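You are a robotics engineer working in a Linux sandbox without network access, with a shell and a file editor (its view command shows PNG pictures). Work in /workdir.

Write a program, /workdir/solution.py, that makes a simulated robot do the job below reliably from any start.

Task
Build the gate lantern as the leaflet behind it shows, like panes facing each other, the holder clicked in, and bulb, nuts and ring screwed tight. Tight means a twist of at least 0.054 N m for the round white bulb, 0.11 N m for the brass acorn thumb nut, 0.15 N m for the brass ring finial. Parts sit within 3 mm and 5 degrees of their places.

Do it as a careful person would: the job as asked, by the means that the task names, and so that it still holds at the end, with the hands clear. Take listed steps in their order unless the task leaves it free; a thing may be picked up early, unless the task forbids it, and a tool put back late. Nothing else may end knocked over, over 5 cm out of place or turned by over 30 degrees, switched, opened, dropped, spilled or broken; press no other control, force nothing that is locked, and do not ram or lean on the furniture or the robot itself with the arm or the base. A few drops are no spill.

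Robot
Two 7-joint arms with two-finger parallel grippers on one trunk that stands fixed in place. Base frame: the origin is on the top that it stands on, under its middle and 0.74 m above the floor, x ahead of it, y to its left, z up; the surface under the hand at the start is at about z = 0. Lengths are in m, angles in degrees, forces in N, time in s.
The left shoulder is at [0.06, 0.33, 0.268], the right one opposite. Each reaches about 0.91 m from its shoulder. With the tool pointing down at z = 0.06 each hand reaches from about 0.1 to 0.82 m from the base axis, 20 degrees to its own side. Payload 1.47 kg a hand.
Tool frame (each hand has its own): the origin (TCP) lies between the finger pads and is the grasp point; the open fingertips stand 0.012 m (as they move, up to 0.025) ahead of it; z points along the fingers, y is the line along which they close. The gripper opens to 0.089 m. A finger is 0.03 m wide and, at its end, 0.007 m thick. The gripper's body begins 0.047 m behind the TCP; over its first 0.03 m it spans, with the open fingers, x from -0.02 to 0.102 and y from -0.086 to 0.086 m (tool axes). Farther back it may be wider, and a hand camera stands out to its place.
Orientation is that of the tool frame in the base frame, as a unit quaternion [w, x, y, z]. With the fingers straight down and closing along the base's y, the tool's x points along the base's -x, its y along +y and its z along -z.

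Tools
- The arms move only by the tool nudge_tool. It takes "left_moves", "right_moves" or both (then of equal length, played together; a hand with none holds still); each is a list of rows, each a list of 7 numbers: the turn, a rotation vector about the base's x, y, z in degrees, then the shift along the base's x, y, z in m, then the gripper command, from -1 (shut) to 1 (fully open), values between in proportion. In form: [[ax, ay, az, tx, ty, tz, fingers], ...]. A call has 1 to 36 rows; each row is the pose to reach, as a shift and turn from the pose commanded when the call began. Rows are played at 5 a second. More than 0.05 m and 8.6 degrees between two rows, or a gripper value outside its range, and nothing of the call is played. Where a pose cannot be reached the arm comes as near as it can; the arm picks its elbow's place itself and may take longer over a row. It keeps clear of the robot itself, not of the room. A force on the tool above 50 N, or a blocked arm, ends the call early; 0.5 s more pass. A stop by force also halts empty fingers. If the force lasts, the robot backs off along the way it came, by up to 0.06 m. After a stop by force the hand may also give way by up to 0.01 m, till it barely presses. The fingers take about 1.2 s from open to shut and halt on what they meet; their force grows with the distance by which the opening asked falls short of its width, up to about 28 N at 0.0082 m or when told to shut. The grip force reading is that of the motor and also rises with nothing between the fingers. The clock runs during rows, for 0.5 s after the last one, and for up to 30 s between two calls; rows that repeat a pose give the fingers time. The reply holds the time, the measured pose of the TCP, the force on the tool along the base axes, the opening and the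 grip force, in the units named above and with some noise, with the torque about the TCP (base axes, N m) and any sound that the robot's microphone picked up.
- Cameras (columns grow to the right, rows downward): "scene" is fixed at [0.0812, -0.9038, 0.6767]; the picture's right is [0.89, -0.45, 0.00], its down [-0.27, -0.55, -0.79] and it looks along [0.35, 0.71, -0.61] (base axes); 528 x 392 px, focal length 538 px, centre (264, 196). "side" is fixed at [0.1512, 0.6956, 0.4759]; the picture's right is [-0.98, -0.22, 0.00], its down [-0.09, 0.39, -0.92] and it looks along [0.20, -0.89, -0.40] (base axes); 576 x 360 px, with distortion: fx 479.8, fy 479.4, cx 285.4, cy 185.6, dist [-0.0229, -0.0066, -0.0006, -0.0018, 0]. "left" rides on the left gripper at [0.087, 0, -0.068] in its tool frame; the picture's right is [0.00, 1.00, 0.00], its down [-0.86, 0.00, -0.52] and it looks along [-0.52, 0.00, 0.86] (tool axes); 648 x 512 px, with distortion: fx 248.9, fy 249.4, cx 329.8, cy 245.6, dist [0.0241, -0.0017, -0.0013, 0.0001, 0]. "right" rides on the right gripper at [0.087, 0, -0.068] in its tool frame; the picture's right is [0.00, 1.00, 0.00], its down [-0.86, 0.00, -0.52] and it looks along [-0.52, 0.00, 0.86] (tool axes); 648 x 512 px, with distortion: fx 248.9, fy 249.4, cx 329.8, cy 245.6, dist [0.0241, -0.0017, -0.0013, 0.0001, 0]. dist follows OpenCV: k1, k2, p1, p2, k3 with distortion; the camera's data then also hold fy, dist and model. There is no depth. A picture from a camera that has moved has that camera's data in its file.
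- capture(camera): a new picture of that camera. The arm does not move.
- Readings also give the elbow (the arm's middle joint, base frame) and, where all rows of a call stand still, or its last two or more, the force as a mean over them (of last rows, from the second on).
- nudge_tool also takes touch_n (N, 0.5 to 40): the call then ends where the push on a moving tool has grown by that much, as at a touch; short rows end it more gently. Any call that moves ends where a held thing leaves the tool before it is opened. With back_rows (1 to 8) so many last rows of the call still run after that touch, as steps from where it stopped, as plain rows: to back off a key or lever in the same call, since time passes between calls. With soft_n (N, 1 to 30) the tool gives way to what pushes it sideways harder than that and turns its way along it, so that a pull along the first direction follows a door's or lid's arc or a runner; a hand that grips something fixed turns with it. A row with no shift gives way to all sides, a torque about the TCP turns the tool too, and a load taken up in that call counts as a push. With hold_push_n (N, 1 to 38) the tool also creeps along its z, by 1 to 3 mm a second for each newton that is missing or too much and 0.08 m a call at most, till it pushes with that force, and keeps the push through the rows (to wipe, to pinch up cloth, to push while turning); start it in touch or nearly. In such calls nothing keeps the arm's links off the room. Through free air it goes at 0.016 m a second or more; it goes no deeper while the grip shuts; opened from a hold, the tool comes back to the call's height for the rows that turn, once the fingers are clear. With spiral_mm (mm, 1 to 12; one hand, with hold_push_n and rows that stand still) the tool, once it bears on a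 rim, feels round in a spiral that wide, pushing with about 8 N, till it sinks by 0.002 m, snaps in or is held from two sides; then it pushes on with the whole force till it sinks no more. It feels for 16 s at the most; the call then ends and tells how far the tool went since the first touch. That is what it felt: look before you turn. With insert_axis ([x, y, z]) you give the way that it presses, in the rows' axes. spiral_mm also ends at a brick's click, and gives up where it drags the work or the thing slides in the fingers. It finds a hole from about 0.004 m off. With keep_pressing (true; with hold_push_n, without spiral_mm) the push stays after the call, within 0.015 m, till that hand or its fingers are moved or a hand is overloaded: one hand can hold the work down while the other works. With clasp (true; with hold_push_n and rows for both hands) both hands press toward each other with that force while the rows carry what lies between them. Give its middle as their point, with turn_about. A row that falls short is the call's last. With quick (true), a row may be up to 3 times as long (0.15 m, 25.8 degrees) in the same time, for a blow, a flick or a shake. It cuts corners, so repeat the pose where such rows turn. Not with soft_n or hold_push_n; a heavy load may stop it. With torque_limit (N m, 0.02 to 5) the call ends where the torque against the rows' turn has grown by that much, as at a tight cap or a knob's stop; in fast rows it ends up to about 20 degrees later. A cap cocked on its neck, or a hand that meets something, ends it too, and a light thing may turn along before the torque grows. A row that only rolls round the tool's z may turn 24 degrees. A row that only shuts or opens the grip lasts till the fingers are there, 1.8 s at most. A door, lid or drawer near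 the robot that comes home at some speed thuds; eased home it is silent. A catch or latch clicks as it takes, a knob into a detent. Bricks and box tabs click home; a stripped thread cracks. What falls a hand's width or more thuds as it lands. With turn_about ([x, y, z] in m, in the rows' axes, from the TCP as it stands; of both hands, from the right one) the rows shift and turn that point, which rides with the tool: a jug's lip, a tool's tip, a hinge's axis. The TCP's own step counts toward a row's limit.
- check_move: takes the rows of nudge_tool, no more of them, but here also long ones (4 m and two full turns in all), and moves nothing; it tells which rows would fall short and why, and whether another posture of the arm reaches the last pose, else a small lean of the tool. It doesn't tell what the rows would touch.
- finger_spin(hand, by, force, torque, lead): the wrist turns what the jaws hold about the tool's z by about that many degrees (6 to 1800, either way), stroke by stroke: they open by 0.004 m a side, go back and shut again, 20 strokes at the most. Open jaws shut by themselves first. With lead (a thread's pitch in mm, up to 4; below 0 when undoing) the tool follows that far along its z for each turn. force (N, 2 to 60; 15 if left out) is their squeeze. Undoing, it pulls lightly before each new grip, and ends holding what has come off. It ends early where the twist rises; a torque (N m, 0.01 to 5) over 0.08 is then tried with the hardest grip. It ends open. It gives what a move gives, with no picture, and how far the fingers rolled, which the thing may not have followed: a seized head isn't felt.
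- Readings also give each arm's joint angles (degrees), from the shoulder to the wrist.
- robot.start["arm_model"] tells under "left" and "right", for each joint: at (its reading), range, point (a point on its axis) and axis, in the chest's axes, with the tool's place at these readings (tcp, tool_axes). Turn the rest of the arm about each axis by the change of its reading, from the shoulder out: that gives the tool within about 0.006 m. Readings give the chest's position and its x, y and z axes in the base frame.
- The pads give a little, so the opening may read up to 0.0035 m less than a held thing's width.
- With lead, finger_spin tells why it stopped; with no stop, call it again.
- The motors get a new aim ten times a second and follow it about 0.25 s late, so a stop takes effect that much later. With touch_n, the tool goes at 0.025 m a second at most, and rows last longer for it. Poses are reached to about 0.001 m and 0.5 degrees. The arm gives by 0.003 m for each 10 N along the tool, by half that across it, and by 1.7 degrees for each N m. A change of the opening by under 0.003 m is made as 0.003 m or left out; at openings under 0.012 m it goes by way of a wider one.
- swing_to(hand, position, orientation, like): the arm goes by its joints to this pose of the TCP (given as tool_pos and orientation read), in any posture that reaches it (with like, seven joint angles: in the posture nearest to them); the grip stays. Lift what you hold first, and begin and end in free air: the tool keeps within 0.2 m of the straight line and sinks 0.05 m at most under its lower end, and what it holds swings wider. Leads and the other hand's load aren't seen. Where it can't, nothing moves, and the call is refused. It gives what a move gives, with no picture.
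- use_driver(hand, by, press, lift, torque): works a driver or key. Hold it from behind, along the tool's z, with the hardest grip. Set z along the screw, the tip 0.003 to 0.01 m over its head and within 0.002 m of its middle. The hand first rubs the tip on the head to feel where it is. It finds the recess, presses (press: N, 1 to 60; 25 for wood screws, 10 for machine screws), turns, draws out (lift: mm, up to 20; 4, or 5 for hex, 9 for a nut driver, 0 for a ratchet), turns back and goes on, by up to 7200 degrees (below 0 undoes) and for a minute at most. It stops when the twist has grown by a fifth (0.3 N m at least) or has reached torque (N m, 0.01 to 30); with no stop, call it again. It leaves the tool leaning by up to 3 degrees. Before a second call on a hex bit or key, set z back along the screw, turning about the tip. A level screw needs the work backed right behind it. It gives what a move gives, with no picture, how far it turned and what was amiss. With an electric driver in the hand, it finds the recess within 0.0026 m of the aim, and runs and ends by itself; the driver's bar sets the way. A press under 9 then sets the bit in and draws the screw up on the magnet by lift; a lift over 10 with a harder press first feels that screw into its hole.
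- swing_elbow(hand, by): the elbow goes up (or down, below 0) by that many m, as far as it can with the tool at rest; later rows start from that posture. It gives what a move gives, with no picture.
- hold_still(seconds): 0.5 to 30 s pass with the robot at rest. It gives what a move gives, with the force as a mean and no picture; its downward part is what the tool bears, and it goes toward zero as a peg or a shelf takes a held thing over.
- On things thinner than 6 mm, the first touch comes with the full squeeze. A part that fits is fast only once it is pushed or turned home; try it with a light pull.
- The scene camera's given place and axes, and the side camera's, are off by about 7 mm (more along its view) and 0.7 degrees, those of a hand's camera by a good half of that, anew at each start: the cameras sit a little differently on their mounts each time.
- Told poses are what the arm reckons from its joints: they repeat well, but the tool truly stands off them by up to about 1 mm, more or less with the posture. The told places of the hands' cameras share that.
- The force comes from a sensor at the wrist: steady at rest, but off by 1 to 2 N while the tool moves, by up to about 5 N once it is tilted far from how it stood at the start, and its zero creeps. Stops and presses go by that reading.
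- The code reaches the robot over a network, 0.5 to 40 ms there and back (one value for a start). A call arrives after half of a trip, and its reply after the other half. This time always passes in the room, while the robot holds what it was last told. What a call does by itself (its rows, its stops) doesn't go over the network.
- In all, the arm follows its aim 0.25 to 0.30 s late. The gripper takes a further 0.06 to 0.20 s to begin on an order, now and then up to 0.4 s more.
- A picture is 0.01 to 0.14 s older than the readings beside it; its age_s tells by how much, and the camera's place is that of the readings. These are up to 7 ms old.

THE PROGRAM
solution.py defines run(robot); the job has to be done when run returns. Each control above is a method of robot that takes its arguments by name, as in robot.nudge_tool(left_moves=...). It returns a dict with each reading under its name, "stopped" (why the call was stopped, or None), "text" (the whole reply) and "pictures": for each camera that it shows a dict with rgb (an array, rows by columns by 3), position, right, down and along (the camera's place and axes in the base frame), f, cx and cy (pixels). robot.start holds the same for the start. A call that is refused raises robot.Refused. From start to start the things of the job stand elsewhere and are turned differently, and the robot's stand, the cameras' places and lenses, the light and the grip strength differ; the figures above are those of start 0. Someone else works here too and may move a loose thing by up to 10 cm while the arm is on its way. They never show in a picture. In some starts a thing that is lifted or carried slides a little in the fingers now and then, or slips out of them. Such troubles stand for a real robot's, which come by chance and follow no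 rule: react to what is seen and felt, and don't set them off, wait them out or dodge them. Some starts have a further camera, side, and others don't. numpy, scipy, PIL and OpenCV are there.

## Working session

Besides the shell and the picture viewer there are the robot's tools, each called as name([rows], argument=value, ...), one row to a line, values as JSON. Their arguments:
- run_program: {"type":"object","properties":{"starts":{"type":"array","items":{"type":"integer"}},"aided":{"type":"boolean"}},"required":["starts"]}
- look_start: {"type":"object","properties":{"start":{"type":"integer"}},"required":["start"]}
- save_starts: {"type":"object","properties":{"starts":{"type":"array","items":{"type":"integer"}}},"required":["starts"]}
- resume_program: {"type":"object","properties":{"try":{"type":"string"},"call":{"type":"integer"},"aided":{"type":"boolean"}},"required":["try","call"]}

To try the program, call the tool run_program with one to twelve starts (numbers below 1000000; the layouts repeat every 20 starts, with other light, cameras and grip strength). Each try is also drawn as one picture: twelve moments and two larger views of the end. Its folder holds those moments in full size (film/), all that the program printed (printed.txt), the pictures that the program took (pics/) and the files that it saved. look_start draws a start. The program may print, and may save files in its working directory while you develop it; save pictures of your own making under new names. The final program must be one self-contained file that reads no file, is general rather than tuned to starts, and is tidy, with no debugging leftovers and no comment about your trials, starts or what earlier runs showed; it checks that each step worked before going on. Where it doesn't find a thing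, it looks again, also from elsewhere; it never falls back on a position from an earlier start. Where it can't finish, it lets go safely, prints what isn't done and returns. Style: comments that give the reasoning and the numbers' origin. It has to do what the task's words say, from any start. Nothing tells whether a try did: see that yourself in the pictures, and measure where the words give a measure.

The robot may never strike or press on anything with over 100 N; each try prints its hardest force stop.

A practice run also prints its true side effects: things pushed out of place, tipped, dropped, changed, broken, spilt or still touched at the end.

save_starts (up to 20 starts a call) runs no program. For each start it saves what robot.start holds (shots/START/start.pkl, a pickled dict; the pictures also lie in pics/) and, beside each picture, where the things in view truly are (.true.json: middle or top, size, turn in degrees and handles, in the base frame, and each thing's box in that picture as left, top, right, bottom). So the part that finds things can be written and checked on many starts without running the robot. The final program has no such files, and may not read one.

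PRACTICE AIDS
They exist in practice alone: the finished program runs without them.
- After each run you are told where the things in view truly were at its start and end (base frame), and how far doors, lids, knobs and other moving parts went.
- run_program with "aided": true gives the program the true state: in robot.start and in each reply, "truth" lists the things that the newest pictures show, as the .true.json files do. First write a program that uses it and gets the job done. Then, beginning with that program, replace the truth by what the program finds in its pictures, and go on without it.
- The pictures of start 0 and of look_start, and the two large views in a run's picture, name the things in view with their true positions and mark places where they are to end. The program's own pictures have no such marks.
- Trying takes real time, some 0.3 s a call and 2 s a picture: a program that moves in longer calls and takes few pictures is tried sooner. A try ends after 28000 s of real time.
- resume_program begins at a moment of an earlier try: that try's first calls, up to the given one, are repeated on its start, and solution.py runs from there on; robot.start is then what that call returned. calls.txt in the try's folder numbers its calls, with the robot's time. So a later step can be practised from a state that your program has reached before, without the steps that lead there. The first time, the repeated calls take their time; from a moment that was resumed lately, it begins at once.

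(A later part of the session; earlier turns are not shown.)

```bash
cd /workdir && cat src/45_grips.py src/50_hand.py src/60_site.py
```

```text
# ---------------------------------------------------------------- where to take hold

ROOMY = 6 * MM      # more clearance than this makes no grip better

# The fingertips' heights over the foot, the width held, the facings that come to the same, and the shift to the side.
# The deeper hold is the safer one; the frame and the disc allow it while they lie on their carriers.
ROUND, SQUARE, FACES = range(0, 360, 15), (0, 90, 180, 270), (90, 270)
HOLDS = {HOLDER: ((27,), 26, ROUND, 0), REFLECTOR: ((30,), 34, ROUND, 0), BULB: ((39, 45), 41, ROUND, 0),
         POST: ((72,), 18, SQUARE, 0), AMBER: ((68,), 3, FACES, 0), OPAL: ((68,), 3, FACES, 0),
         FRAME: ((-5, 1.2), 25, SQUARE, 46.5), NUT: ((2.5,), 17, ROUND, 0), ROOF: ((39,), 26, ROUND, 0),
         DISC: ((-4, 1.5), 48, ROUND, 0), RING: ((21,), 6.9, FACES, 0)}


class Grip:
    """A hold on a part: the tool's pose in the part's frame, the width between the pads, and how wide they come."""

    def __init__(self, tool, width, play=10 * MM, merit=0.0, makeshift=False):
        self.tool, self.width, self.merit, self.makeshift = tool, width, merit, makeshift
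        self.opening = min(max(width + play, 14 * MM), WIDEST)      # under 12 mm the fingers go by way of wider
        self.straight = self

    def reach(self, kind):
        """How far the fingertips go past the part's nearest point."""
        return fingertip(self.opening) - apply(inv(self.tool), kind.skin)[:, 2].min()


def clearance(tool, grip, points):
    """The least distance from the points to the room that the gripper sweeps as it comes along its z and shuts."""
    p = (apply(inv(tool), points) / MM).astype(np.float32)
    p[:, 1] = np.abs(p[:, 1])
    p = p[(p[:, 0] > -70) & (p[:, 0] < 120) & (p[:, 1] < 105) & (p[:, 2] < 38)]
    both = np.array([gripper_boxes(grip.opening), gripper_boxes(grip.width)], np.float32)
    least = 12.0
    for low, high in zip(both[..., ::2].min(0), both[..., 1::2].max(0)):
        near = p[p[:, 2] < high[2] + least]
        if high[1] > 0 and len(near):
            gap = np.maximum(np.maximum(low * [1, 1, 0] - [0, 0, 1e3] - near, near - high), 0)
            least = min(least, np.sqrt((gap * gap).sum(1).min()))
    return least * MM


def fitting_grips(kind, leans=(0,)):
    """Holds with the tool along the part's axis, as it is to be put in. At the ends of the arm's reach the tool
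    leans about the pads' line; their lower corners then stay as high as before, and come nearer to the part."""
    tips, width, facings, aside = HOLDS[kind]
    for tip, facing, side, play in itertools.product(tips, facings, {aside, -aside}, (12, 7)):
        for lean in leans:
            along = np.sign(lean) * min(abs(lean) / 3, 7)
            T = pose(down(facing)[:, 1] * side * MM + Z * tip * MM, down(facing) @ turn(Y, lean))
            T = raised(T @ pose(X * along * MM), (15 - abs(along)) * np.sin(np.radians(abs(lean))) * MM)
            merit = 0.3 * (play - 12) - 0.1 * abs(lean) - 0.4 * (tip - tips[0])
            grip = Grip(backed(T, fingertip(width * MM)), width * MM, play * MM, merit * MM)
            grip.straight = straight = straight if lean else grip
            yield grip


def passing_grips(thing):
    """Holds from above on a part that does not stand, for passing it to the other hand. The pads close across its
    axis and must meet it along a line, or it would swivel between them. Leaning the tool keeps a finger off what
    lies close by; with the camera towards the foot, the other hand has most room."""
    kind = thing.kind
    rolls = (0,) if kind in (POST, *PANES) else (0, -12, 12, -24, 24)
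    depths = (0.6, 4.5) if kind in PANES else (2.5, 4.5, 7)     # of the fingertips, past the part's axis
    for flip, lean, roll in itertools.product((0, 180), (0, -15, 15, -30, 30), rolls):
        R = turn(Z, roll) @ thing.T[:3, :3].T @ down(heading(thing.T[:3, 2]) + flip) @ turn(Y, lean)
        for height, depth in itertools.product(np.arange(-9 * MM, kind.height / 2, 3 * MM), depths):
            tip = pose(Z * height + R[:, 2] * depth * MM, R)
            x, y, ahead = apply(inv(tip), kind.skin).T / MM
            half = np.abs(y[(np.abs(x) < 16.5) & (ahead < 1.5)]).max(initial=0)
            met = kind.skin[(np.abs(x) < 14.5) & (ahead < -1) & (np.abs(y) > half - 0.5), 2]
            if len(met) and np.ptp(met) > 6 * MM:
                merit = 0.2 * min(np.ptp(met) / MM, 20) + 0.4 * depth - 0.04 * (abs(lean) + abs(roll)) + flip / 90
                for play in (12, 7, 4):
                    yield Grip(backed(tip, fingertip(2 * half * MM)), 2 * half * MM, play * MM, (merit - 12 / play) * MM)


def righting_grips(thing):
    """A lying nut is too small for two hands. It is held with its foot at the pads' end that is away from the camera,
    so that the tool can lean over and set it down."""
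    for roll, depth, play in itertools.product((0, -15, 15), (4.5, 6.5), (12, 7)):
        R = turn(Z, roll) @ thing.T[:3, :3].T @ down(heading(thing.T[:3, 2]))
        tool = backed(pose((15 * Z + depth * R[:, 2]) * MM, R), fingertip(17 * MM))
        yield Grip(tool, 17 * MM, play * MM, (0.3 * play + depth - 0.1 * abs(roll)) * MM)


def makeshift_grips(thing):
    """Holds from above that serve only to move a part to where it can be taken properly. The pads close round its
    bulk, best where it is narrowest, and reach 6 mm past its widest line if the ground allows."""
    skin, bulk = thing.skin, apply(thing.T, thing.kind.bulk)
    for facing, along in itertools.product(range(0, 360, 10), (0, -8, 8)):
        T = pose(bulk, down(facing)) @ pose(X * along * MM)
        x, y, z = apply(inv(T), skin).T
        y, z = y[np.abs(x) < 14 * MM], z[np.abs(x) < 14 * MM]
        if len(y) and np.ptp(y) < WIDEST - 6 * MM:
            widest = max(z[side > side.max() - 0.5 * MM].min() for side in (y, -y))
            depth = min(widest + 6 * MM, z.min() + 45 * MM, bulk[2] - skin[:, 2].min() - 1 * MM)
            tool = inv(thing.T) @ T @ pose([0, (y.min() + y.max()) / 2, depth - fingertip(np.ptp(y))])
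            for play in (12, 6):
                yield Grip(tool, np.ptp(y), play * MM, (0.3 * play - 0.2 * abs(along)) * MM - 0.5 * np.ptp(y), makeshift=True)


def taking_over(kind, first):
    """The holds with which a second hand can take a part from the first, and the room between the two hands,
    whichever of them comes or goes. With their pads crossed, each hand sets the part straight in one way."""
    for grip in fitting_grips(kind):
        if abs(grip.tool[:3, 1] @ first.tool[:3, 1]) < (0.6 if kind.period else 0.14):
            room = min(clearance(a.tool, a, apply(b.tool, gripper_points(b.width))) for a, b in ((grip, first), (first, grip)))
            if room > 3 * MM:
                yield grip, min(room, ROOMY)


# ---------------------------------------------------------------- one arm

class Trouble(Exception):
    """A step went wrong in a way that a fresh look and another attempt may mend."""


EASY = (-25, -40, 0, 139, 0, 81, -28)      # joint angles of either arm at rest: elbow up, all far from their ends


class Hand:
    """Rows count from the commanded pose, which is never told, so it is kept here as aim.
    Poses are those that the hand camera's place implies: they scatter less than the tool's readings."""

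    def __init__(self, robot, name, hands):
        self.robot, self.name, self.hands = robot, name, hands
        self.side = 1 if name == 'left' else -1
        self.shoulder = np.array(robot.start['arm_model'][name]['point'][0][:2]) + robot.start['chest position'][:2]
        self.mount, self.wood, self.bias = np.eye(4), None, np.zeros(3)
        self.read(robot.start)
        self.aim, self.command = self.T, WIDEST
        self.load = None

    def read(self, reply):
        w, x, y, z = reply[self.name + '_orientation']
        self.T = pose(reply[self.name + '_tool_pos'] + self.bias, Rotation.from_quat([x, y, z, w]).as_matrix())
        self.force = np.array(reply[self.name + '_wrist_force'])
        self.moment = np.array(reply[self.name + '_moment'])
        self.opening = reply[self.name + '_opening']
        self.elbow = reply[self.name + '_elbow'][2]

    def call(self, tool, **arguments):
        try:
            self.reply = getattr(self.robot, tool)(**arguments)
        except self.robot.Refused as refusal:
            raise Trouble(f'{tool} was refused: {refusal}')
        for hand in self.hands:
            hand.read(self.reply)
        return self.reply

    @property
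    def p(self):
        return self.T[:3, 3]

    def azimuth(self, p):
        return heading(p[:2] - self.shoulder)

    def roll(self, T):
        """The wrist's turn from the middle of its range, where the camera points away from the shoulder."""
        return wrap(lean_and_facing(T[:3, :3])[1] - self.azimuth(T[:3, 3]))

    def strain(self, T):
        """0 for an easy pose; over 1 near the end of the wrist's turn (150 degrees) or of the reach: the wrist gets
        0.69 m from the shoulder, and, with the elbow folded, within 0.15 m of it only at a height of 0.3 m.
        With the camera towards the trunk, it has to stay 35 mm farther out."""
        wrist, roll = T[:3, 3] - 0.215 * T[:3, 2], self.roll(T)
        out, least = np.linalg.norm(wrist[:2] - self.shoulder), 0.21 + 0.035 * ramp(roll * self.side, 30, 90)
        return max((roll / 150) ** 4, (out / 0.69) ** 16, (least / (out + 0.62 * (wrist[2] - 0.215))) ** 12)

    def rows(self, poses):
        fingers = float(np.clip(2 * self.command / WIDEST - 1, -1, 1))
        return [[*map(float, rotvec(T[:3, :3] @ self.aim[:3, :3].T)), *map(float, T[:3, 3] - self.aim[:3, 3]), fingers]
                for T in poses]

    def play(self, poses, **options):
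        """Run through the poses; returns why that stopped early, or None."""
        for k in range(0, len(poses), 36):
            part = poses[k:k + 36]
            reply = self.call('nudge_tool', **{self.name + '_moves': self.rows(part)}, **options)
            self.aim = self.T if reply['stopped'] else part[-1]
            self.check_load()
            if reply['stopped']:
                return reply['stopped']
        return None

    def check_load(self):
        load = self.load
        if load and self.opening < max(load.grip.width - 4.5 * MM, 0.4 * load.grip.width):
            self.load = None
            raise Trouble(f'the {load.kind.name} slipped out of the fingers')

    def line(self, start, goal, step=0.045):
        """Poses from start to goal; the wrist turns the way that keeps it inside its range."""
        (lean0, _), (lean1, _) = lean_and_facing(start[:3, :3]), lean_and_facing(goal[:3, :3])
        p0, p1, roll0, roll1 = start[:3, 3], goal[:3, 3], self.roll(start), self.roll(goal)
        if abs(wrap(roll1 - roll0)) < 30:
            roll1 = roll0 + wrap(roll1 - roll0)
        spin = roll1 - roll0 + wrap(self.azimuth(p1) - self.azimuth(p0))
        n = int(np.ceil(max(np.linalg.norm(p1 - p0) / step, (abs(spin) + np.linalg.norm(lean1 - lean0)) / 8, 1)))
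        return [pose(p0 + s * (p1 - p0), turn(lean0 + s * (lean1 - lean0), 1) @ down(self.azimuth(p0) + roll0 + s * spin))
                for s in np.arange(1, n + 1) / n]

    def go(self, *goals, step=0.045):
        """Move through free air, and make sure that the hand got there. It lags, so corners are given twice.
        A long way is broken by halts at which the elbow is seen to."""
        poses = []
        for goal in goals:
            poses += poses[-1:] + self.line(poses[-1] if poses else self.aim, goal, step)
        for k, part in enumerate(np.array_split(poses, len(poses) // 13 + 1)):
            if k:
                self.lift_elbow()
            stop = self.play(part)
            if stop:
                break
        if stop or np.linalg.norm(self.p - goals[-1][:3, 3]) > 4 * MM or apart(self.T, goals[-1]) > 2:
            self.aim = self.T
            raise Trouble(f'the {self.name} hand did not get to {goals[-1][:3, 3].round(3)}: {stop}')

    def unwind(self, T):
        """Go to a pose by the joints, into the easy posture. On the way the tool may dip by 50 mm."""
        x, y, z, w = Rotation.from_matrix(T[:3, :3]).as_quat().tolist()
        self.call('swing_to', hand=self.name, position=T[:3, 3].tolist(), orientation=[w, x, y, z], like=list(EASY))
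        self.aim = self.T
        self.check_load()

    def feel(self, *legs, touch=4.0):
        """Move by legs of (goal, step for each row) till something is touched; True if so."""
        poses = []
        for goal, step in legs:
            poses += self.line(poses[-1] if poses else self.aim, goal, step)
        return self.play(poses, touch_n=touch) is not None

    def press(self, line, most=30):
        """Push down along the vertical through a pose, some 3 N more at each step, till a catch is heard.
        The arm's give also carries the tool sideways and tips it, so each step takes that back."""
        zero, clicked = self.force[2], False
        for _ in range(20):
            error = (line[:3, 3] - self.p) * [1, 1, 0]
            self.play([pose(self.aim[:3, 3] + error - 2 * MM * Z, line[:3, :3] @ self.T[:3, :3].T @ self.aim[:3, :3])])
            pushed_home, clicked = clicked, clicked or 'snap' in self.reply['text'] or 'click' in self.reply['text']
            if pushed_home or self.force[2] - zero > most:
                break
        self.play([raised(line, self.p[2] - line[2, 3])] * 2)
        return clicked

    def lift_elbow(self):
        """Left to itself the elbow sinks from its top height of 0.56 m, towards the trunk or the furniture behind."""
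        if self.elbow < 0.47:
            self.call('swing_elbow', hand=self.name, by=0.56 - self.elbow)
            self.check_load()

    def wait(self, T):
        """Come to rest at this pose."""
        self.play([T] * 3)

    def fingers(self, opening):
        self.command = opening
        self.play([self.aim])

    def squeeze(self, width):
        """The fingers give their whole force when asked for 9 mm less than the width."""
        self.fingers(width - 9 * MM if width > 22 * MM else 0)

    def look(self):
        view = View(self.robot.capture(camera=self.name)['pictures'][self.name], self.mount, self.opening)
        view.wood = self.wood
        self.bias = self.bias + view.tool[:3, 3] - self.p
        self.aim = self.T = view.tool
        return view


# ---------------------------------------------------------------- what stands where

class Seat:
    """A part's place on the base (mm). At entry above it the part first meets its guide; at caught it is on it.
    window is how far off it may be there and still go on; centre names a part with play that it sits on."""

    def __init__(self, kind, x, y, z, entry, caught, yaw=0, window=(1, 1), centre=None):
        self.kind, self.T, self.centre = kind, pose(np.array([x, y, z]) * MM, turn(Z, yaw)), centre
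        self.entry, self.caught, self.window = entry * MM, caught * MM, np.array(window) * MM


HOME = 2.2 * MM         # parts that are home are seen within 1 mm of their height; the task allows 3 mm
CORNERS = [(ROD, ROD), (ROD, -ROD), (-ROD, -ROD), (-ROD, ROD)]
FRAME_TOP = DECK + 95 + 6
# In the leaflet's order.
SEATS = [Seat(HOLDER, 0, 0, DECK, 14, 10.5),
         Seat(REFLECTOR, 0, 0, DECK, 45, 8, window=(1.5, 1.5)),
         Seat(BULB, 0, 0, DECK + 27, 18, 11),
         *(Seat(POST, x, y, DECK, 110, 105) for x, y in CORNERS),
         *(Seat(AMBER, 0, y, DECK + 6, 89, 85, 90, (0.9, 0.55)) for y in (ROD, -ROD)),
         *(Seat(OPAL, x, 0, DECK + 6, 89, 85, 0, (0.9, 0.55)) for x in (ROD, -ROD)),
         Seat(FRAME, 0, 0, FRAME_TOP - 6, 15, 11),
         *(Seat(NUT, x, y, FRAME_TOP, 9, 7.9) for x, y in CORNERS),
         Seat(ROOF, 0, 0, FRAME_TOP - 6, 6.7, 3, window=(1.2, 1.2), centre=FRAME),
         Seat(DISC, 0, 0, FRAME_TOP + 46, 17, 12, centre=ROOF),
         Seat(RING, 0, 0, FRAME_TOP + 57.3, 7.5, 7, centre=ROOF)]


class Thread:
    """Pitch (mm) and turns; the twists (N m) that mean seated and tight; the degrees a row and those of the last turn."""

    def __init__(self, pitch, turns, seated, tight, pace, last):
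        self.pitch, self.length = pitch * MM, turns * pitch * MM
        self.seated, self.tight, self.pace, self.last = seated, tight, pace, last


THREADS = {BULB: Thread(2.7, 3, 0.05, 0.054, 2, 4), NUT: Thread(0.8, 6, 0.07, 0.11, 3, 120), RING: Thread(0.8, 6, 0.08, 0.15, 1.5, 6)}

# Large and plain things come first: their footprints are then barred to the others.
SEARCH_ORDER = (FRAME, ROOF, POST, DISC, AMBER, BULB, OPAL, HOLDER, REFLECTOR, RING, NUT)
# What carries a part at the start stays behind: a rack, two blocks, a peg.
CARRIERS = {AMBER: box(-9, 9, -32, 32, 0, 22), OPAL: box(-9, 9, -32, 32, 0, 22),
            POST: lathe([(2, 0), (2, 35), (0, 35)], 8), FRAME: box(-17, 17, 37, 56, -16, 0) + box(-17, 17, -56, -37, -16, 0),
            DISC: lathe([(3, -10), (3, 14), (0, 14)]) + lathe([(14, -10), (14, 0), (0, 0)])}


class Site:
    def __init__(self, survey, base_pose):
        self.filled, self.loose = {}, []
        self.board, self.half = survey.board()
        self.lantern = Thing(BASE, base_pose)
        # The leaflet leans back from 15 mm behind the board, 0.56 m for each m of height.
        z, y = np.meshgrid(np.arange(0, 0.27, 0.008), np.arange(-self.half[1], self.half[1], 0.008))
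        self.fixtures = apply(self.board, np.c_[self.half[0] + 0.015 + 0.56 * z.ravel(), y.ravel(), z.ravel() - BOARD])
        self.grid = survey.grid
        self.plugs = survey.vote('vivid', 6 * MM) > 0.4

    def beyond_board(self, points):
        """How far each point lies outside the board's edges, across its depth and its length."""
        return np.abs(apply(inv(self.board), points)[..., :2]) - self.half

    def ground(self, near):
        """Points on what lies flat round a place: the bare top, the board, and leads' plugs, as high as the board."""
        close = np.abs(self.grid - near[:2]).max(2) < 55 * MM
        points = np.c_[self.grid[close], np.zeros(close.sum())]
        pins = ndimage.binary_dilation(self.plugs, iterations=4)       # bare metal, 8 mm long and 8 mm up
        points[:, 2] = np.where((self.beyond_board(points).max(1) < 1 * MM) | self.plugs[close], BOARD, pins[close] * 8 * MM)
        return points

    def obstacles(self, near, but=None):
        points = np.concatenate([self.fixtures, self.lantern.skin] + [t.skin for t in self.loose if t is not but])
        return points[np.linalg.norm(points[:, :2] - near[:2], axis=1) < 0.22]

    @property
    def top(self):
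        return self.lantern.skin[:, 2].max()

    def wanted(self, kind):
        return sum(seat.kind is kind and seat not in self.filled for seat in SEATS)

    def find_lantern(self, survey):
        """The base is loose too. Its colour shows where it is and its turn but for quarter turns; the least is taken."""
        kind, yaw = self.lantern.kind, heading(self.lantern.T[:3, 0])
        guesses = [self.lantern, *survey.guesses(kind, kind.rests, survey.footprint([]), 3)]
        poses = [pose(guess.T[:3, 3], turn(Z, yaw + wrap(heading(guess.T[:3, 0]) - yaw, 90))) for guess in guesses]
        seen = pick_out(refine(Thing(kind, T), best_views(survey.views, Thing(kind, T), 3), 8, range(-8, 9, 2)) for T in poses)
        if not seen:
            raise Trouble('the base is not in sight')
        self.lantern = seen[0]

    def on_guide(self, seat, views):
        """The best match for the seat's part anywhere on its guide, or on top of it."""
        kind, home, blockers = seat.kind, self.lantern.T @ self.place(seat), [self.lantern.mesh]
        yaws = np.arange(0, 180, 10) if kind is RING else (-8, -4, 0, 4, 8) if kind.period else (0,)
        heights = np.r_[np.arange(0, min(seat.entry, 20 * MM), 2 * MM), seat.entry - 1 * MM]
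        tries = [raised(home, height) @ pose(R=turn(Z, yaw)) for height in heights for yaw in yaws]
        T = best_pose(kind.mesh, tries, patch(8, 1), views, blockers)
        T = fit(kind.mesh, T, views, T, (2, 2, 2, 2, 2, 4 if kind.period else 0.01), blockers, reaches=(3, 2, 1.5, 1.5))
        thing = Thing(kind, T, likeness(kind.mesh, T, views, blockers=blockers)[0])
        print('  on guide', kind.name, ((T - home)[:3, 3] / MM).round(1), round(apart(T, home), 1), round(thing.merit, 2))
        return [thing] if thing.merit > LIKE else []

    def take_stock(self, survey, rivals=(), upset=None):
        """Find all parts that are not yet built in: on the board or over its edge, or on the bare top beside it.
        After trouble with one kind, that is sought afresh, also fallen over; the others are if they have moved."""
        flat = np.dstack([survey.grid, np.zeros(survey.grid.shape[:2])])
        leaflet = apply(inv(self.board), flat)[..., 0] > self.half[0] + 15 * MM
        off_board = self.beyond_board(flat).max(-1)
        known = [refine(thing, best_views(survey.views, thing)) for thing in self.loose if thing.kind is not upset]
        self.loose = [thing for thing in known if thing.merit > 1.4 * LIKE]
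        for kind in SEARCH_ORDER:
            count = self.wanted(kind) - sum(thing.kind is kind for thing in self.loose)
            if count <= 0:
                continue
            others, rests = [self.lantern] + self.loose, kind.rests + kind.falls * bool(upset)
            overhang = kind.height if upset or kind is RING else 0
            matches = survey.find(kind, count, others, leaflet | (off_board > overhang), rests)
            matches += [thing for thing in rivals if thing.kind is kind]
            if upset or len(pick_out(matches, count)) < count:
                lower = sorted({(tilt, -BOARD / MM) for tilt, _ in rests})
                matches += survey.find(kind, count, others, leaflet | (off_board < 0), lower)
            self.loose += pick_out(matches, count)
        print('  stock', [(t.kind.name[:4], float(round(t.merit, 2)), *([] if t.upright else ['lying'])) for t in self.loose])

    def height_over(self, seat, thing):
        """How far up the seat's guide the thing is; infinite if it is not on it."""
        T = inv(self.lantern.T @ self.place(seat)) @ thing.T
        askew = max(angle_between(T[:3, 2], Z), 0 if thing.kind in THREADS or not thing.kind.period
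                    else abs(wrap(heading(T[:3, 0]), thing.kind.period)))
        return T[2, 3] if np.linalg.norm(T[:2, 3]) < 2.6 * MM and askew < (8 if thing.kind in THREADS else 4) else np.inf

    def part_for(self, seat):
        """One that is on the lantern already, else a well seen one near the robot."""
        things = [thing for thing in self.loose if thing.kind is seat.kind]
        if not things:
            raise Trouble(f'no {seat.kind.name} is in sight')
        return max(things, key=lambda thing: (np.linalg.norm((thing.T - self.lantern.T)[:2, 3]) < 0.08,
                                              min(thing.merit, 0.5) - 0.1 * thing.middle[0]))

    def note_carriers(self, survey):
        stands = pick_out(survey.find(STAND, 1, [self.lantern] + [t for t in self.loose if t.kind is not BULB]))
        carriers = [apply(pose(t.T[:3, 3], turn(Z, wrap(heading(t.T[:3, 0]), t.kind.period or 360))), CARRIERS[t.kind].skin())
                    for t in self.loose if t.kind in CARRIERS]
        self.fixtures = np.concatenate([self.fixtures, *(stand.skin for stand in stands), *carriers])

    def free_spots(self, size, near):
        """Places on the board for a thing of this radius, first near ones with room for the fingers.
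        The gripper's body is wider, and needs 30 mm more from what is tall."""
        places = apply(self.board, patch(400, 10))
        places = places[self.beyond_board(places).max(1) < -size - 5 * MM]
        points = np.concatenate([self.fixtures, self.lantern.skin] + [t.skin for t in self.loose])
        low, tall = (cKDTree(p[:, :2]).query(places[:, :2])[0] for p in (points, points[points[:, 2] > 0.06]))
        room = np.minimum(np.minimum(low, tall - 0.03), size + 0.035)
        return places[np.argsort(0.05 * np.linalg.norm(places - near, axis=1) - room)]

    def place(self, seat):
        """The seat's pose on the base, shifted with the part that it sits on."""
        return shifted(seat.T, sum((T[:3, 3] * [1, 1, 0] for other, T in self.filled.items() if other.kind is seat.centre), 0))

    def fill(self, seat, T):
        """Add the part to the lantern's model, level and home, but shifted and turned as in this pose on the base."""
        self.filled[seat] = T = pose([*T[:2, 3], seat.T[2, 3]], turn(Z, heading(T[:3, 0])))
        self.lantern = Thing(self.lantern.kind.joined(seat.kind, T), self.lantern.T)
```

```bash
cd /workdir && sed -n 1,300p src/70_builder.py
```

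```text
# ---------------------------------------------------------------- the work

STROKE = 145       # the wrist turns this far to either side while screwing; its joint ends at 175 degrees


class Load:
    """A part in a hand: its pose in the tool's frame, and the pose in which it can be put back.
    Once it is on its guide, it is safer let go of than pulled off."""

    def __init__(self, kind, grip, home):
        self.kind, self.grip, self.T, self.home = kind, grip, inv(grip.tool), home
        self.stood = home is not None and Thing(kind, home).upright
        self.on_guide = False


class Builder:
    def __init__(self, robot):
        self.hands = []
        self.hands += [Hand(robot, name, self.hands) for name in ('right', 'left')]
        self.site, self.misses = None, []

    def other(self, hand):
        return self.hands[hand is self.hands[0]]

    # ---- getting about

    def level(self, hand, *poses):
        """The tool's height at which the hand and its load, turned as in these poses, pass over everything."""
        top = self.site.top if self.site else BOARD + ROD_TOP * MM
        points = gripper_points(0.03)
        if hand.load:
            points = np.r_[points, apply(hand.load.T, hand.load.kind.skin)]
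        return top + max(-(points @ T[2, :3]).min() for T in poses) + 25 * MM

    def above(self, hand, T, level):
        """The pose at that height over T. Empty fingers leave and come along their own length."""
        rise = max(level - T[2, 3], 0)
        return backed(T, -rise / T[2, 2]) if T[2, 2] < -0.8 and not hand.load else raised(T, rise)

    def travel(self, hand, goal):
        """Up, over everything on the board, and down."""
        level = self.level(hand, hand.aim, goal)
        hand.go(*[self.above(hand, T, level) for T in (hand.aim, goal) if T[2, 3] < level - 2 * MM], goal)
        hand.lift_elbow()

    def park(self, hand):
        rest, level = pose([0.3, 0.47 * hand.side, 0.34], down(0)), self.level(hand, hand.aim) + 0.05
        if np.linalg.norm(hand.p - rest[:3, 3]) > 0.02:
            if hand.p[2] < level:
                hand.go(self.above(hand, hand.aim, level))
            try:
                hand.unwind(rest)
            except Trouble:
                self.travel(hand, rest)

    # ---- looking

    def overview(self, hand):
        """Pictures of this hand's half of the work top; the camera looks down and back under the hand."""
        for each in self.hands:
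            self.park(each)
        hand.command, views = WIDEST, []
        for x, y, facing in ((0.4, 0.4, 0), (0.3, 0.28, -90), (0.4, 0.22, 0), (0.45, 0.12, -90), (0.4, 0.02, 0)):
            self.travel(hand, pose([x, y * hand.side, 0.26], down(facing * hand.side)))
            views.append(hand.look())
        return views

    def look_round(self, hand, lantern):
        """Pictures of the lantern from four sides."""
        self.park(self.other(hand))
        centre, views = np.r_[lantern.T[:2, 3], lantern.skin[:, 2].max() + 0.05], []
        for roll in (-135, -45, 45, 135):
            self.travel(hand, pose(centre, down(hand.azimuth(centre) + roll)))
            views.append(hand.look())
        return views

    def get_bearings(self):
        """Look over the work top, find the base, learn from it how the cameras sit, then find the parts."""
        views = {hand: self.overview(hand) for hand in self.hands}
        for hand, own in views.items():
            hand.wood = wood_colour(own)
            for view in own:
                view.wood = hand.wood
        # Till the cameras' mounts are known, outlines fit less well.
        base = next(iter(pick_out(Survey(sum(views.values(), [])).find(BASE), least=LIKE / 2)), None)
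        if not base:
            raise Trouble('the base is not in sight')
        for hand, own in reversed(views.items()):
            own += self.look_round(hand, base)
            hand.mount, error = calibrate(own[-4:], base)
            print(hand.name, 'mount', (hand.mount[:3, 3] / MM).round(2), rotvec(hand.mount[:3, :3]).round(2), error, base.merit)
            for view in own:
                view.remount(hand.mount)
            base = refine(base, own[-4:], 10)
            if base.merit < LIKE:
                raise Trouble('the pictures of the base disagree')
        survey = Survey(sum(views.values(), []))
        self.site = Site(survey, pose(base.T[:3, 3], turn(Z, wrap(heading(base.T[:3, 0]), 90))))
        self.site.take_stock(survey)
        self.site.note_carriers(survey)

    def sight_lantern(self, view, blockers=()):
        """The base is loose, and each arm errs in its own way: so it is found anew in the picture at hand."""
        lantern = self.site.lantern
        T = pose([*lantern.T[:2, 3], BOARD], turn(Z, heading(lantern.T[:3, 0])))
        T = best_pose(lantern.kind.mesh, [T], patch(3, 0.75), [view], blockers)
        T = fit(lantern.kind.mesh, T, [view], raised(T, 0.06), (2, 2, 0.4, 0.06, 0.06, 1.5), blockers, reaches=(3, 2, 1.5, 1.5))
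        merit = likeness(lantern.kind.mesh, T, [view], blockers=blockers)[0]
        print('  lantern', (T[:3, 3] / MM).round(2), rotvec(T[:3, :3]).round(2), round(merit, 2))
        if merit < LIKE:
            raise Trouble('the base is not where it was')
        lantern.T = T

    def sight_load(self, hand, view):
        """Between the pads a part can slide; and unless it stood when taken, it may be pitched about their line. One picture
        tells little along its line of sight, so a slide is looked for only along the fingers, and must fit clearly better."""
        load, pads = hand.load, view.tool @ pose(Z * 0.015)
        mesh, spread = load.kind.mesh, (1, 0.3, 0.4, 0.3, 0.7, 0.5 if load.kind.period else 0.01)
        slides = np.outer(np.arange(-4, 13) * MM, pads[:3, 2])
        pitches = np.arange(1) if load.stood else np.arange(-12, 13, 2)
        turned = [moved(view.tool @ load.T, np.r_[0, 0, 0, 0, pitch, 0], pads) for pitch in pitches]
        scores = np.array([likeness(mesh, T, [view], slides, held_in=view) for T in turned]) - 0.004 * np.abs(pitches)[:, None]
        i, j = np.unravel_index(scores.argmax(), scores.shape)
        fits = [fit(mesh, T, [view], pads, spread, held_in=view) for T in (view.tool @ load.T, shifted(turned[i], slides[j]))]
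        merits = [likeness(mesh, T, [view], held_in=view)[0] for T in fits]
        T = fits[int(merits[1] > merits[0] + 0.05)]
        change = inv(view.tool) @ T @ inv(load.T)
        print('  load', ((inv(view.tool) @ T - load.T)[:3, 3] / MM).round(2), rotvec(change[:3, :3]).round(2), np.round(merits, 2), pitches[i], j - 4)
        load.T = inv(view.tool) @ T

    # ---- taking a part

    def options(self, thing, grips):
        """Hands and grips, first those with the most room round the fingers and the easiest pose. The hand on the
        part's side of the lantern has the first choice, and a hand that is already in place keeps to its plan."""
        around, ground = self.site.obstacles(thing.middle, but=thing), self.site.ground(thing.middle)
        own = self.hands[int(thing.middle[1] > self.site.lantern.T[1, 3])]
        options = []
        for grip in grips:
            tool = thing.T @ grip.tool
            below = min(clearance(tool, grip, ground), 3 * MM)
            room = below and min(clearance(tool, grip, around), ROOMY)
            for hand in self.hands:
                if min(below, room) > 0.4 * MM and hand.strain(tool) < 1:
                    ready = np.linalg.norm(hand.p - tool[:3, 3]) < 0.1 and apart(hand.T, tool) < 6
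                    ease = 3 * (hand is own) + 1.5 * ready - 4 * hand.strain(tool) - 3 * self.missed(tool)
                    options.append((room + 1.5 * below + grip.merit + ease * MM, hand, grip))
                    grip.note = round(room / MM, 1), round(below / MM, 1), round(hand.strain(tool), 2)
        return [option[1:] for option in sorted(options, key=lambda option: -option[0])]

    def choose(self, thing):
        kind = thing.kind
        if thing.upright:
            proper = iter(self.options(thing, fitting_grips(kind, (0, -8, 8, -16, 16, -24, 24))))
        elif kind is NUT:
            proper = iter(self.options(thing, righting_grips(thing)))
        else:
            proper = (option for option in self.options(thing, passing_grips(thing)) if any(taking_over(kind, option[1])))
        option = next(proper, None) or next(iter(self.options(thing, makeshift_grips(thing))), None)
        if not option:
            raise Trouble(f'there is no way to take hold of the {kind.name}')
        hand, grip = option
        print('  grip', hand.name, *grip.note, 'makeshift' * grip.makeshift, round(hand.roll(thing.T @ grip.tool)), round((grip.opening - grip.width) / MM), (grip.tool[:3, 3] / MM).round(1), (thing.T @ grip.tool)[:3, 2].round(2), grip.tool[:3, 0].round(2))
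        return option

    @contextmanager
    def trying(self, tool):
        """A grasp that ends in trouble stays on the list of misses."""
        self.misses.append(tool)
        yield
        self.misses.pop()

    def missed(self, tool):
        """How often a grasp like this one has come to nothing."""
        return sum(np.linalg.norm(T[:3, 3] - tool[:3, 3]) < 4 * MM and apart(T, tool) < 10 for T in self.misses)

    def close_in(self, thing):
        """Hover over the part and find it anew from there; returns the hand and grip, planned on that picture."""
        kind, looked = thing.kind, []
        for _ in range(4):
            hand, grip = self.choose(thing)
            hover = backed(thing.T @ grip.tool, grip.reach(kind) + 12 * MM)
            if hand in looked and apart(hand.T, hover) < 20 and np.linalg.norm(hand.p - hover[:3, 3]) < 25 * MM:
                return hand, grip
            self.park(self.other(hand))
            wider = Grip(grip.tool, grip.opening, min(0.02, max(0.06 - grip.opening, 0)))      # for a free view
            roomy = clearance(hover, wider, self.site.obstacles(thing.middle, but=thing)) > 4 * MM
            hand.command = wider.opening if roomy else grip.opening
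            with self.trying(thing.T @ grip.tool):
                self.travel(hand, hover)
            yaws = (-4, -2, 0, 2, 4) if kind.period or not thing.upright else (0,)
            seen = refine(thing, [hand.look()], 5, yaws, [self.site.lantern.mesh])
            print('  seen', ((seen.T - thing.T)[:3, 3] / MM).round(1), rotvec(seen.T[:3, :3] @ thing.T[:3, :3].T).round(1), round(seen.merit, 2))
            if seen.merit < LIKE:
                raise Trouble(f'the {kind.name} is not where it was')
            thing.T, looked = seen.T, [hand]
        raise Trouble(f'the pictures of the {kind.name} disagree')

    def take_hold(self, thing):
        hand, grip = self.close_in(thing)
        goal = thing.T @ grip.tool
        hover = backed(goal, grip.reach(thing.kind) + 10 * MM)
        hand.command = grip.opening
        with self.trying(goal):
            hand.go(hover, hover)
            if hand.feel((goal, 5 * MM)) or np.linalg.norm(hand.p - goal[:3, 3]) > 3 * MM:
                raise Trouble(f'the fingers did not get round the {thing.kind.name}')
            self.close_on(hand, Load(thing.kind, grip, thing.T))
        self.site.loose.remove(thing)
        return hand

    def close_on(self, hand, load, slack=1.5 * MM):
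        hand.squeeze(load.grip.width)
        if not max(load.grip.width - 4 * MM, 1 * MM) < hand.opening < load.grip.width + slack:
            raise Trouble(f'the fingers did not close on the {load.kind.name}')
        hand.load = load

    def fetch(self, thing):
        """Returns the hand that holds the part the way that it is to be put in."""
        kind, bore_to_beat = thing.kind, WIDE_BORE
        for _ in range(5):
            hand = self.take_hold(thing)
            hand.go(raised(hand.aim, 0.03), step=0.008)
            if hand.load.grip.makeshift:
                # What lies across the line from the shoulder can be taken either way round.
                roll, across = hand.roll(hand.T), hand.azimuth(hand.p) + 90 - heading(thing.T[:3, 2])
                yaw = 0 if thing.upright else wrap(roll + across, 180) - roll
                thing = self.set_down(hand, self.open_place(hand, moved(thing.T, np.r_[0, 0, 0, 0, 0, yaw], pose(thing.middle))))
            elif thing.upright:
                return hand
            elif kind is NUT:
                # Let go of 33 degrees off upright, it rights itself; it would topple from about 48.
                leaning = pose(hand.p, down(hand.azimuth(hand.p)) @ turn(Y, 90 - 33))
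                thing = self.set_down(hand, self.open_place(hand, leaning @ hand.load.T))
                thing.T = pose([*thing.middle[:2], BOARD])
            else:
                grip, T, view = self.offer(hand)
                # A lying holder's ends differ only in their bores, which are best told apart face on.
                if kind is HOLDER: print('  mouth', mouth(view, T), bore_to_beat)
                if kind is HOLDER and mouth(view, T) <= bore_to_beat:
                    bore_to_beat = mouth(view, T)
                    self.withdraw(self.other(hand))
                    thing = self.set_down(hand, self.open_place(hand, thing.T))
                    thing.T = thing.T @ pose(Z * kind.height, turn(Y, 180))
                    continue
                hand = self.take_over(hand, grip, T)
                if kind is not RING:
                    return hand
                # The finial can slide along the pads as it is passed on, and its short thread leaves no room
                # for doubt about its height. Taken anew from the board, it is where it is thought to be.
                thing = self.stand_up(hand)
        raise Trouble(f'the {kind.name} cannot be taken the right way')

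    def open_place(self, hand, T):
        """A pose for the part in hand like T, as seen from the shoulder, but on a free spot of the board in easy reach."""
        load, thing = hand.load, Thing(hand.load.kind, T)
        lowest = np.r_[thing.middle[:2], thing.skin[:, 2].min()]
        for spot in self.site.free_spots(np.linalg.norm((thing.skin - lowest)[:, :2], axis=1).max(), lowest):
            place = pose(spot, turn(Z, hand.azimuth(spot) - hand.azimuth(lowest))) @ shifted(T, -lowest)
            tool = place @ inv(load.T)
            if (hand.strain(tool) < 1 and hand.strain(pose(spot, down(hand.azimuth(spot)))) < 0.3
                    and clearance(tool, load.grip, self.site.obstacles(spot)) > ROOMY):
                return place
        raise Trouble(f'there is no room to put the {load.kind.name} down')

    def set_down(self, hand, T):
        """Down till the part rests on something, be that sooner than expected."""
        goal, thing = T @ inv(hand.load.T), Thing(hand.load.kind, T)
        self.travel(hand, self.above(hand, goal, self.level(hand, goal)))
        if not hand.feel((raised(goal, 15 * MM), 20 * MM), touch=6):
            hand.feel((raised(goal, -8 * MM), 1.5 * MM), touch=3)
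        self.let_go(hand)
        self.site.loose.append(thing)
        return thing

    def stand_up(self, hand):
        """Stand the part in hand on a free spot, the tool straight down with its wrist in mid range."""
        yaw = heading((down(hand.azimuth(hand.p)) @ hand.load.T[:3, :3])[:, 0])
        return self.set_down(hand, self.open_place(hand, pose(hand.p, turn(Z, yaw))))

    def offer(self, giver):
        """The two tools meet in an upright V, each from its own side. Returns the other hand's grip, and the part's
        pose as that hand sees it, with the picture."""
        taker, load = self.other(giver), giver.load
        kind = load.kind
        ways = load.grip.tool[:3, 2], -Z
        across, under = unit(ways[0] - ways[1]), unit(ways[0] + ways[1])
        R = np.array([-giver.side * Y, -Z, giver.side * X]).T @ np.array([across, under, np.cross(across, under)])
        place = pose([0.36, 0, self.site.top + 0.11], R)
        self.travel(giver, place @ load.grip.tool)
        self.sight_load(giver, giver.look())
        grip = max(taking_over(kind, load.grip), key=lambda o: o[1] + o[0].merit - 4 * MM * taker.strain(place @ o[0].tool))[0]
        over = grip.reach(kind) + 12 * MM
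        taker.command = min(grip.opening + 0.02, 0.06)
        taker.go(backed(place @ grip.tool, over + 0.08), backed(place @ grip.tool, over))
        view, fingers = taker.look(), [gripper_mesh(giver.opening).at(giver.T)]
        T = best_pose(kind.mesh, [giver.T @ load.T], patch(4, 1) @ place[:3, :3].T, [view], fingers)
        T = fit(kind.mesh, T, [view], giver.T @ pose(Z * 0.015), (1.5, 1.5, 1.5, 5 if kind.period else 0.5, 5, 0.5), fingers)
```

```bash
cd /workdir && sed -n 301,600p src/70_builder.py
```

```text
        print('  offered', ((T - giver.T @ load.T)[:3, 3] / MM).round(1), rotvec(giver.T[:3, :3].T @ T[:3, :3] @ load.T[:3, :3].T).round(1), likeness(kind.mesh, T, [view], blockers=fingers))
        return grip, T, view

    def take_over(self, giver, grip, T):
        taker, load = self.other(giver), giver.load
        taker.command = grip.opening
        taker.go(*[backed(T @ grip.tool, grip.reach(load.kind) + 12 * MM)] * 2)
        if taker.feel((T @ grip.tool, 5 * MM)):
            raise Trouble(f'the fingers met something by the {load.kind.name}')
        self.close_on(taker, Load(load.kind, grip, None), slack=4 * MM)      # the part may sit askew till the giver lets go
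        giver.load = None
        giver.fingers(load.grip.opening)
        self.withdraw(giver)
        return taker

    def withdraw(self, hand):
        hand.go(backed(hand.aim, 0.03), step=0.01)
        hand.go(backed(hand.aim, 0.07))
        self.park(hand)

    # ---- putting it in

    def facing_for(self, hand, seat):
        """The seat's pose, turned in one of the ways that come to the same, with room for the gripper.
        A thread begins with the wrist wound back as far as it goes."""
        load, points = hand.load, self.site.obstacles(self.site.lantern.T[:3, 3])
        options = []
        for yaw in range(0, 360, 5 if load.kind in THREADS else load.kind.period or 15):
            T = self.site.place(seat) @ pose(R=turn(Z, yaw))
            tool = self.site.lantern.T @ T @ inv(load.T)
            if load.kind in THREADS:
                options.append((-abs(hand.roll(tool) - STROKE), T))
            else:
                options.append((min(clearance(tool, load.grip, points), ROOMY) - 4 * MM * hand.strain(tool), T))
        print('  place score', round(max(o[0] for o in options) / MM, 1))
        return max(options, key=lambda option: option[0])[1]

    def line_up(self, hand, seat):
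        """Bring the part just over its guide; returns its place on the base and the tool's pose with it seated."""
        place = self.facing_for(hand, seat)
        clear = (25 if seat.kind in PANES else 12) * MM
        self.travel(hand, raised(self.site.lantern.T @ place @ inv(hand.load.T), seat.entry + clear))
        for _ in range(3):
            view = hand.look()
            self.sight_load(hand, view)
            self.sight_lantern(view, [hand.load.kind.mesh.at(view.tool @ hand.load.T)])
            goal = self.site.lantern.T @ place @ inv(hand.load.T)
            error = np.linalg.norm(goal[:2, 3] - hand.p[:2])
            hand.go(raised(goal, seat.entry + clear))
            if error < 1.5 * MM:
                break
        return place, goal

    def peck(self, hand, seat, goal):
        """Peck for the way onto the guide; returns the seated pose, shifted to the line that went in, or None.
        Sliding about under pressure would drag and twist the loose parts, so the hand lifts between tries.
        Each miss makes the places round it less likely, and the next try goes to the likeliest left."""
        places = patch(4, 0.25)
        belief = (1 + ((places[:, :2] / (1.6 * MM, 1 * MM)) ** 2).sum(1)) ** -2
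        axes = down(lean_and_facing(goal[:3, :3])[1])

        def catches(place):
            """The chance that a try at this place goes in, for each place where the guide may be."""
            return np.exp(-(((places - place)[:, :2] / seat.window) ** 2).sum(1) ** 2)

        for attempt in range(20):
            line = shifted(goal, axes @ max(places, key=lambda place: catches(place) @ belief))
            if attempt:
                hand.go(raised(line, hand.aim[2, 3] - line[2, 3]))
            legs = [] if attempt else [(raised(line, seat.entry + 4 * MM), 2.5 * MM)]
            hand.feel(*legs, (raised(line, seat.caught - 3 * MM), 1 * MM if seat.entry - seat.caught < 0.01 else 2.5 * MM), touch=3)
            here, short = axes.T @ (hand.p - goal[:3, 3]) * [1, 1, 0], hand.p[2] - goal[2, 3]
            print('  peck', (here[:2] / MM).round(1), 'short', round(short / MM, 1), 'entry', seat.entry / MM)
            if short < seat.caught:
                return shifted(goal, axes @ here)
            # A thread may take hold at a mere touch; a little turn back frees it.
            foot = pose((hand.aim @ hand.load.T)[:3, 3])
            back = foot @ pose(R=turn(Z, 8 * (seat.kind in THREADS))) @ inv(foot) @ hand.aim
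            hand.go(back, raised(back, 3 * MM))
            if short > seat.entry + 2.5 * MM:       # too early a touch: the part has slid in the fingers
                hand.load.T = shifted(hand.load.T, hand.T[2, :3] * (seat.entry - short))
                break
            belief *= 1 - 0.85 * catches(here)
        return None

    def thread_on(self, hand, seat):
        """Get the part onto its guide and, unless it has a thread, down it; returns its place on the base and the
        tool's pose with it seated. A slide in the fingers can leave the hand 12 mm short; more is a jam."""
        for _ in range(3):
            place, goal = self.line_up(hand, seat)
            line = self.peck(hand, seat, goal)
            if line is not None and (seat.kind in THREADS or self.slide_home(hand, line) < 13 * MM):
                hand.load.on_guide = True
                return place, line
            hand.go(raised(hand.aim, max(goal[2, 3] + seat.entry - hand.p[2], 0) + 10 * MM), step=0.005)
        raise Trouble(f'the {seat.kind.name} finds no way in')

    def slide_home(self, hand, line):
        """Along the guide till the part stops, easing off sideways where it binds; returns how far short that is."""
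        short = hand.p[2] - line[2, 3]
        for _ in range(4):
            legs = [(raised(line, 8 * MM), 5 * MM)] if short > 12 * MM else []
            hand.feel(*legs, (raised(line, -6 * MM), 1.5 * MM), touch=6)
            before, short = short, hand.p[2] - line[2, 3]
            print('  short', round(short / MM, 1), hand.force, hand.moment, ((hand.p - line[:3, 3]) / MM).round(1))
            if short < 1.5 * MM or before - short < 0.7 * MM:
                break
            line = shifted(line, hand.force * [1, 1, 0] * 0.15 * MM)        # the arm gives 0.15 mm for each N
        return short

    def stroke(self, hand, foot, angle, step, sink=0.0, **limit):
        """Turn the part about its own axis and follow the thread down; returns how far, and what stopped it."""
        pitch, facing = THREADS[hand.load.kind].pitch, heading(hand.T[:3, 0])
        angles = np.arange(step, max(min(angle, hand.roll(hand.T) + STROKE), step) + 0.1, step)
        stop = hand.play([raised(foot @ pose(R=turn(Z, -a)) @ inv(foot) @ hand.aim, -sink * a / angles[-1] - pitch * a / 360)
                          for a in angles], **limit)
        turned = (facing - heading(hand.T[:3, 0]) + 20) % 360 - 20
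        print('  stroke', round(turned), step, limit, round(((hand.T @ hand.load.T)[2, 3] - foot[2, 3]) / MM, 1), hand.force, hand.moment, bool(stop))
        return turned, stop

    def screw_down(self, hand, foot, counted):
        """Stroke by stroke till the twist rises. The hand stops 0.3 s late, so it goes slowly where the seat may be
        near: in the last third of a turn if the turns were counted from the thread's start, else all the way."""
        thread = THREADS[hand.load.kind]
        height = (hand.T @ hand.load.T)[2, 3] - foot[2, 3]
        left = 360 * (thread.length if counted else height) / thread.pitch
        if counted or height > thread.length - 2 * MM:
            if hand.roll(hand.T) < 0:
                self.regrip(hand, raised(foot, height))
            # Turns under a light push draw the part to the middle of its countersink, where the thread takes it.
            # A hard push at once would tip it between the pads.
            for _ in np.arange(0, max(height - thread.length, 0 if counted else 1 * MM) + 0.8 * MM, 1.2 * MM):
                left -= self.stroke(hand, foot, 40, 8, sink=1.2 * MM)[0]
        while left > -900:
            if hand.roll(hand.T) < 40 - STROKE or angle_between(hand.T[:3, 2], -Z) > 2.5:
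                self.regrip(hand, raised(foot, max(left, 0) / 360 * thread.pitch))
            far = counted and left > 130
            turned, stop = self.stroke(hand, foot, left - 90 if far else 360, 16 if far else 6, torque_limit=thread.seated)
            left -= max(turned, 10)
            if stop and (left < 130 or not counted):
                print('  seated with', round(left), 'left')
                return
        raise Trouble(f'the {hand.load.kind.name} does not come to its seat')

    def tighten(self, hand, foot):
        """A slow turn must meet a fifth more than the twist asked for. The stop at that twist pulls the part back a
        little, so a last turn follows that nothing stops."""
        thread = THREADS[hand.load.kind]
        for _ in range(4):
            if hand.roll(hand.T) < 60 + thread.last - STROKE:
                self.regrip(hand, foot)
            hand.wait(hand.T)
            stop = self.stroke(hand, foot, 60, thread.pace, torque_limit=1.2 * thread.tight)[1]
            self.stroke(hand, foot, thread.last, 2 * thread.pace)
            if stop:
                return
        raise Trouble(f'the {hand.load.kind.name} does not come tight')

    def regrip(self, hand, T):
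        """Open, roll the wrist back on the axis of the part at T and take hold again. Rolls may be 24 degrees a row."""
        load, hand.load = hand.load, None
        load.grip = grip = load.grip.straight
        load.T = inv(grip.tool)
        tool = pose(T[:3, 3] + Z * grip.tool[2, 3], down(lean_and_facing(hand.T[:3, :3])[1]))
        back = STROKE - hand.roll(tool)
        back -= back % (load.kind.period or 1)
        hand.command = (2 * RING.radius if load.kind is RING else grip.width) + 9 * MM
        rolls = [tool @ pose(R=turn(Z, -a)) for a in np.linspace(0, back, int(back / 23.5) + 2)]
        if hand.play([hand.aim] + hand.line(hand.aim, tool) + rolls[1:]):
            raise Trouble(f'the fingers met something by the {load.kind.name}')
        self.close_on(hand, load, slack=3 * MM)

    def let_go(self, hand):
        opening, hand.load = hand.load.grip.opening, None
        hand.fingers(opening)
        hand.go(raised(hand.aim, 0.03), step=0.01)

    def confirm(self, hand, seat, place):
        """See that the part is in its place, and add it to the lantern's model as it sits there."""
        kind, lantern = seat.kind, self.site.lantern
        hand.command = max(hand.command, 0.05)
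        if kind in PANES:       # as it was held, the camera sees it edge on
            hand.go(raised(hand.aim, 0.02), raised(hand.aim, 0.02) @ pose(R=turn(Z, np.copysign(64, hand.roll(hand.aim)))))
        else:
            hand.fingers(hand.command)
        view = hand.look()
        self.sight_lantern(view, [kind.mesh.at(lantern.T @ place)])
        T = best_pose(kind.mesh, [lantern.T @ place], np.outer(np.arange(0, 9) * MM, Z), [view], [lantern.mesh])
        T = fit(kind.mesh, T, [view], T, (1, 1, 0.7, 0.2, 0.2, 2 if kind.period else 0.01), [lantern.mesh], reaches=(3, 2, 1.5, 1.5))
        thing = Thing(kind, T, likeness(kind.mesh, T, [view], blockers=[lantern.mesh])[0])
        print('  CONFIRM', kind.name, ((inv(lantern.T) @ T - seat.T)[:3, 3] / MM).round(1), round(apart(inv(lantern.T) @ T, place), 1), round(thing.merit, 2))
        if thing.merit < LIKE or self.site.height_over(seat, thing) > HOME:
            raise Trouble(f'the {kind.name} is not seen in its place')
        self.site.fill(seat, inv(lantern.T) @ T)

    def fit_part(self, seat):
        site, kind = self.site, seat.kind
        thing = site.part_for(seat)
        height = site.height_over(seat, thing)      # after trouble it may be on its guide already
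        if kind not in THREADS and height < HOME:
            site.loose.remove(thing)
            return site.fill(seat, inv(site.lantern.T) @ thing.T)
        half_on = kind in THREADS and height < seat.caught
        if half_on:
            hand = self.take_hold(thing)
            hand.load.on_guide = True
            foot = raised(thing.T, -height)
            place, line = inv(site.lantern.T) @ foot, foot @ inv(hand.load.T)
        else:
            hand = self.fetch(thing)
            place, line = self.thread_on(hand, seat)
        if kind in THREADS:
            foot = pose((line @ hand.load.T)[:3, 3])
            self.screw_down(hand, foot, counted=not half_on)
            self.tighten(hand, foot)
        if kind is HOLDER and not hand.press(line):
            raise Trouble('the lamp holder does not click')
        place = place @ pose(R=turn(Z, heading(hand.T[:3, 0]) - heading(line[:3, 0])))
        self.let_go(hand)
        self.confirm(hand, seat, place)

    # ---- when something goes wrong

    def put_back(self, hand):
        """Where it came from; but what stood on a peg, or came from the other hand, is stood on the board."""
        load = hand.load
        hand.go(raised(hand.aim, 0.02), step=0.005)
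        if load.home is None or load.kind in (POST, DISC) and load.stood:
            self.stand_up(hand)
        else:
            self.set_down(hand, load.home)

    def clear_hands(self):
        """Empty hands back off first: one may be round the part that the other holds."""
        for hand in sorted(self.hands, key=lambda hand: hand.load is not None):
            hand.aim = hand.T
            if hand.load and hand.load.on_guide:
                self.let_go(hand)
            elif hand.load:
                self.put_back(hand)
            elif hand.p[2] < 0.29:
                hand.fingers(min(max(hand.command, hand.opening + 8 * MM, 14 * MM), WIDEST))
                hand.play(hand.line(hand.aim, backed(hand.aim, 0.03), 0.01))
            self.park(hand)

    def look_again(self):
        site = self.site
        views = [view for hand in self.hands for view in self.overview(hand)]
        site.find_lantern(Survey(views))
        hand = min(self.hands, key=lambda hand: hand.strain(pose(site.lantern.T[:3, 3], down(0))))
        close = self.look_round(hand, site.lantern)
        site.lantern.T = refine(site.lantern, close, 3).T
        seat = next(seat for seat in SEATS if seat not in site.filled)
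        site.take_stock(Survey(views + close), site.on_guide(seat, close), upset=seat.kind)

    def persist(self, step, *arguments):
        """Try a step; after trouble, clear the hands, see how things stand now, and try again."""
        for attempt in range(7):
            try:
                if attempt:
                    self.clear_hands()
                    if self.site:
                        self.look_again()
                return step(*arguments)
            except Trouble as trouble:
                print(f'Trouble: {trouble}.')
        raise Trouble('seven attempts at one step failed')


def run(robot):
    builder = Builder(robot)
    try:
        builder.persist(builder.get_bearings)
        for seat in SEATS:
            builder.persist(builder.fit_part, seat)
        print('The lantern is built.')
    except Trouble as trouble:
        done = builder.site.filled if builder.site else ()
        print(f'Giving up, as {trouble}. Not fitted:', ', '.join(seat.kind.name for seat in SEATS if seat not in done))
    try:
        builder.clear_hands()
    except Trouble as trouble:
        print(f'The hands could not be cleared: {trouble}.')
```

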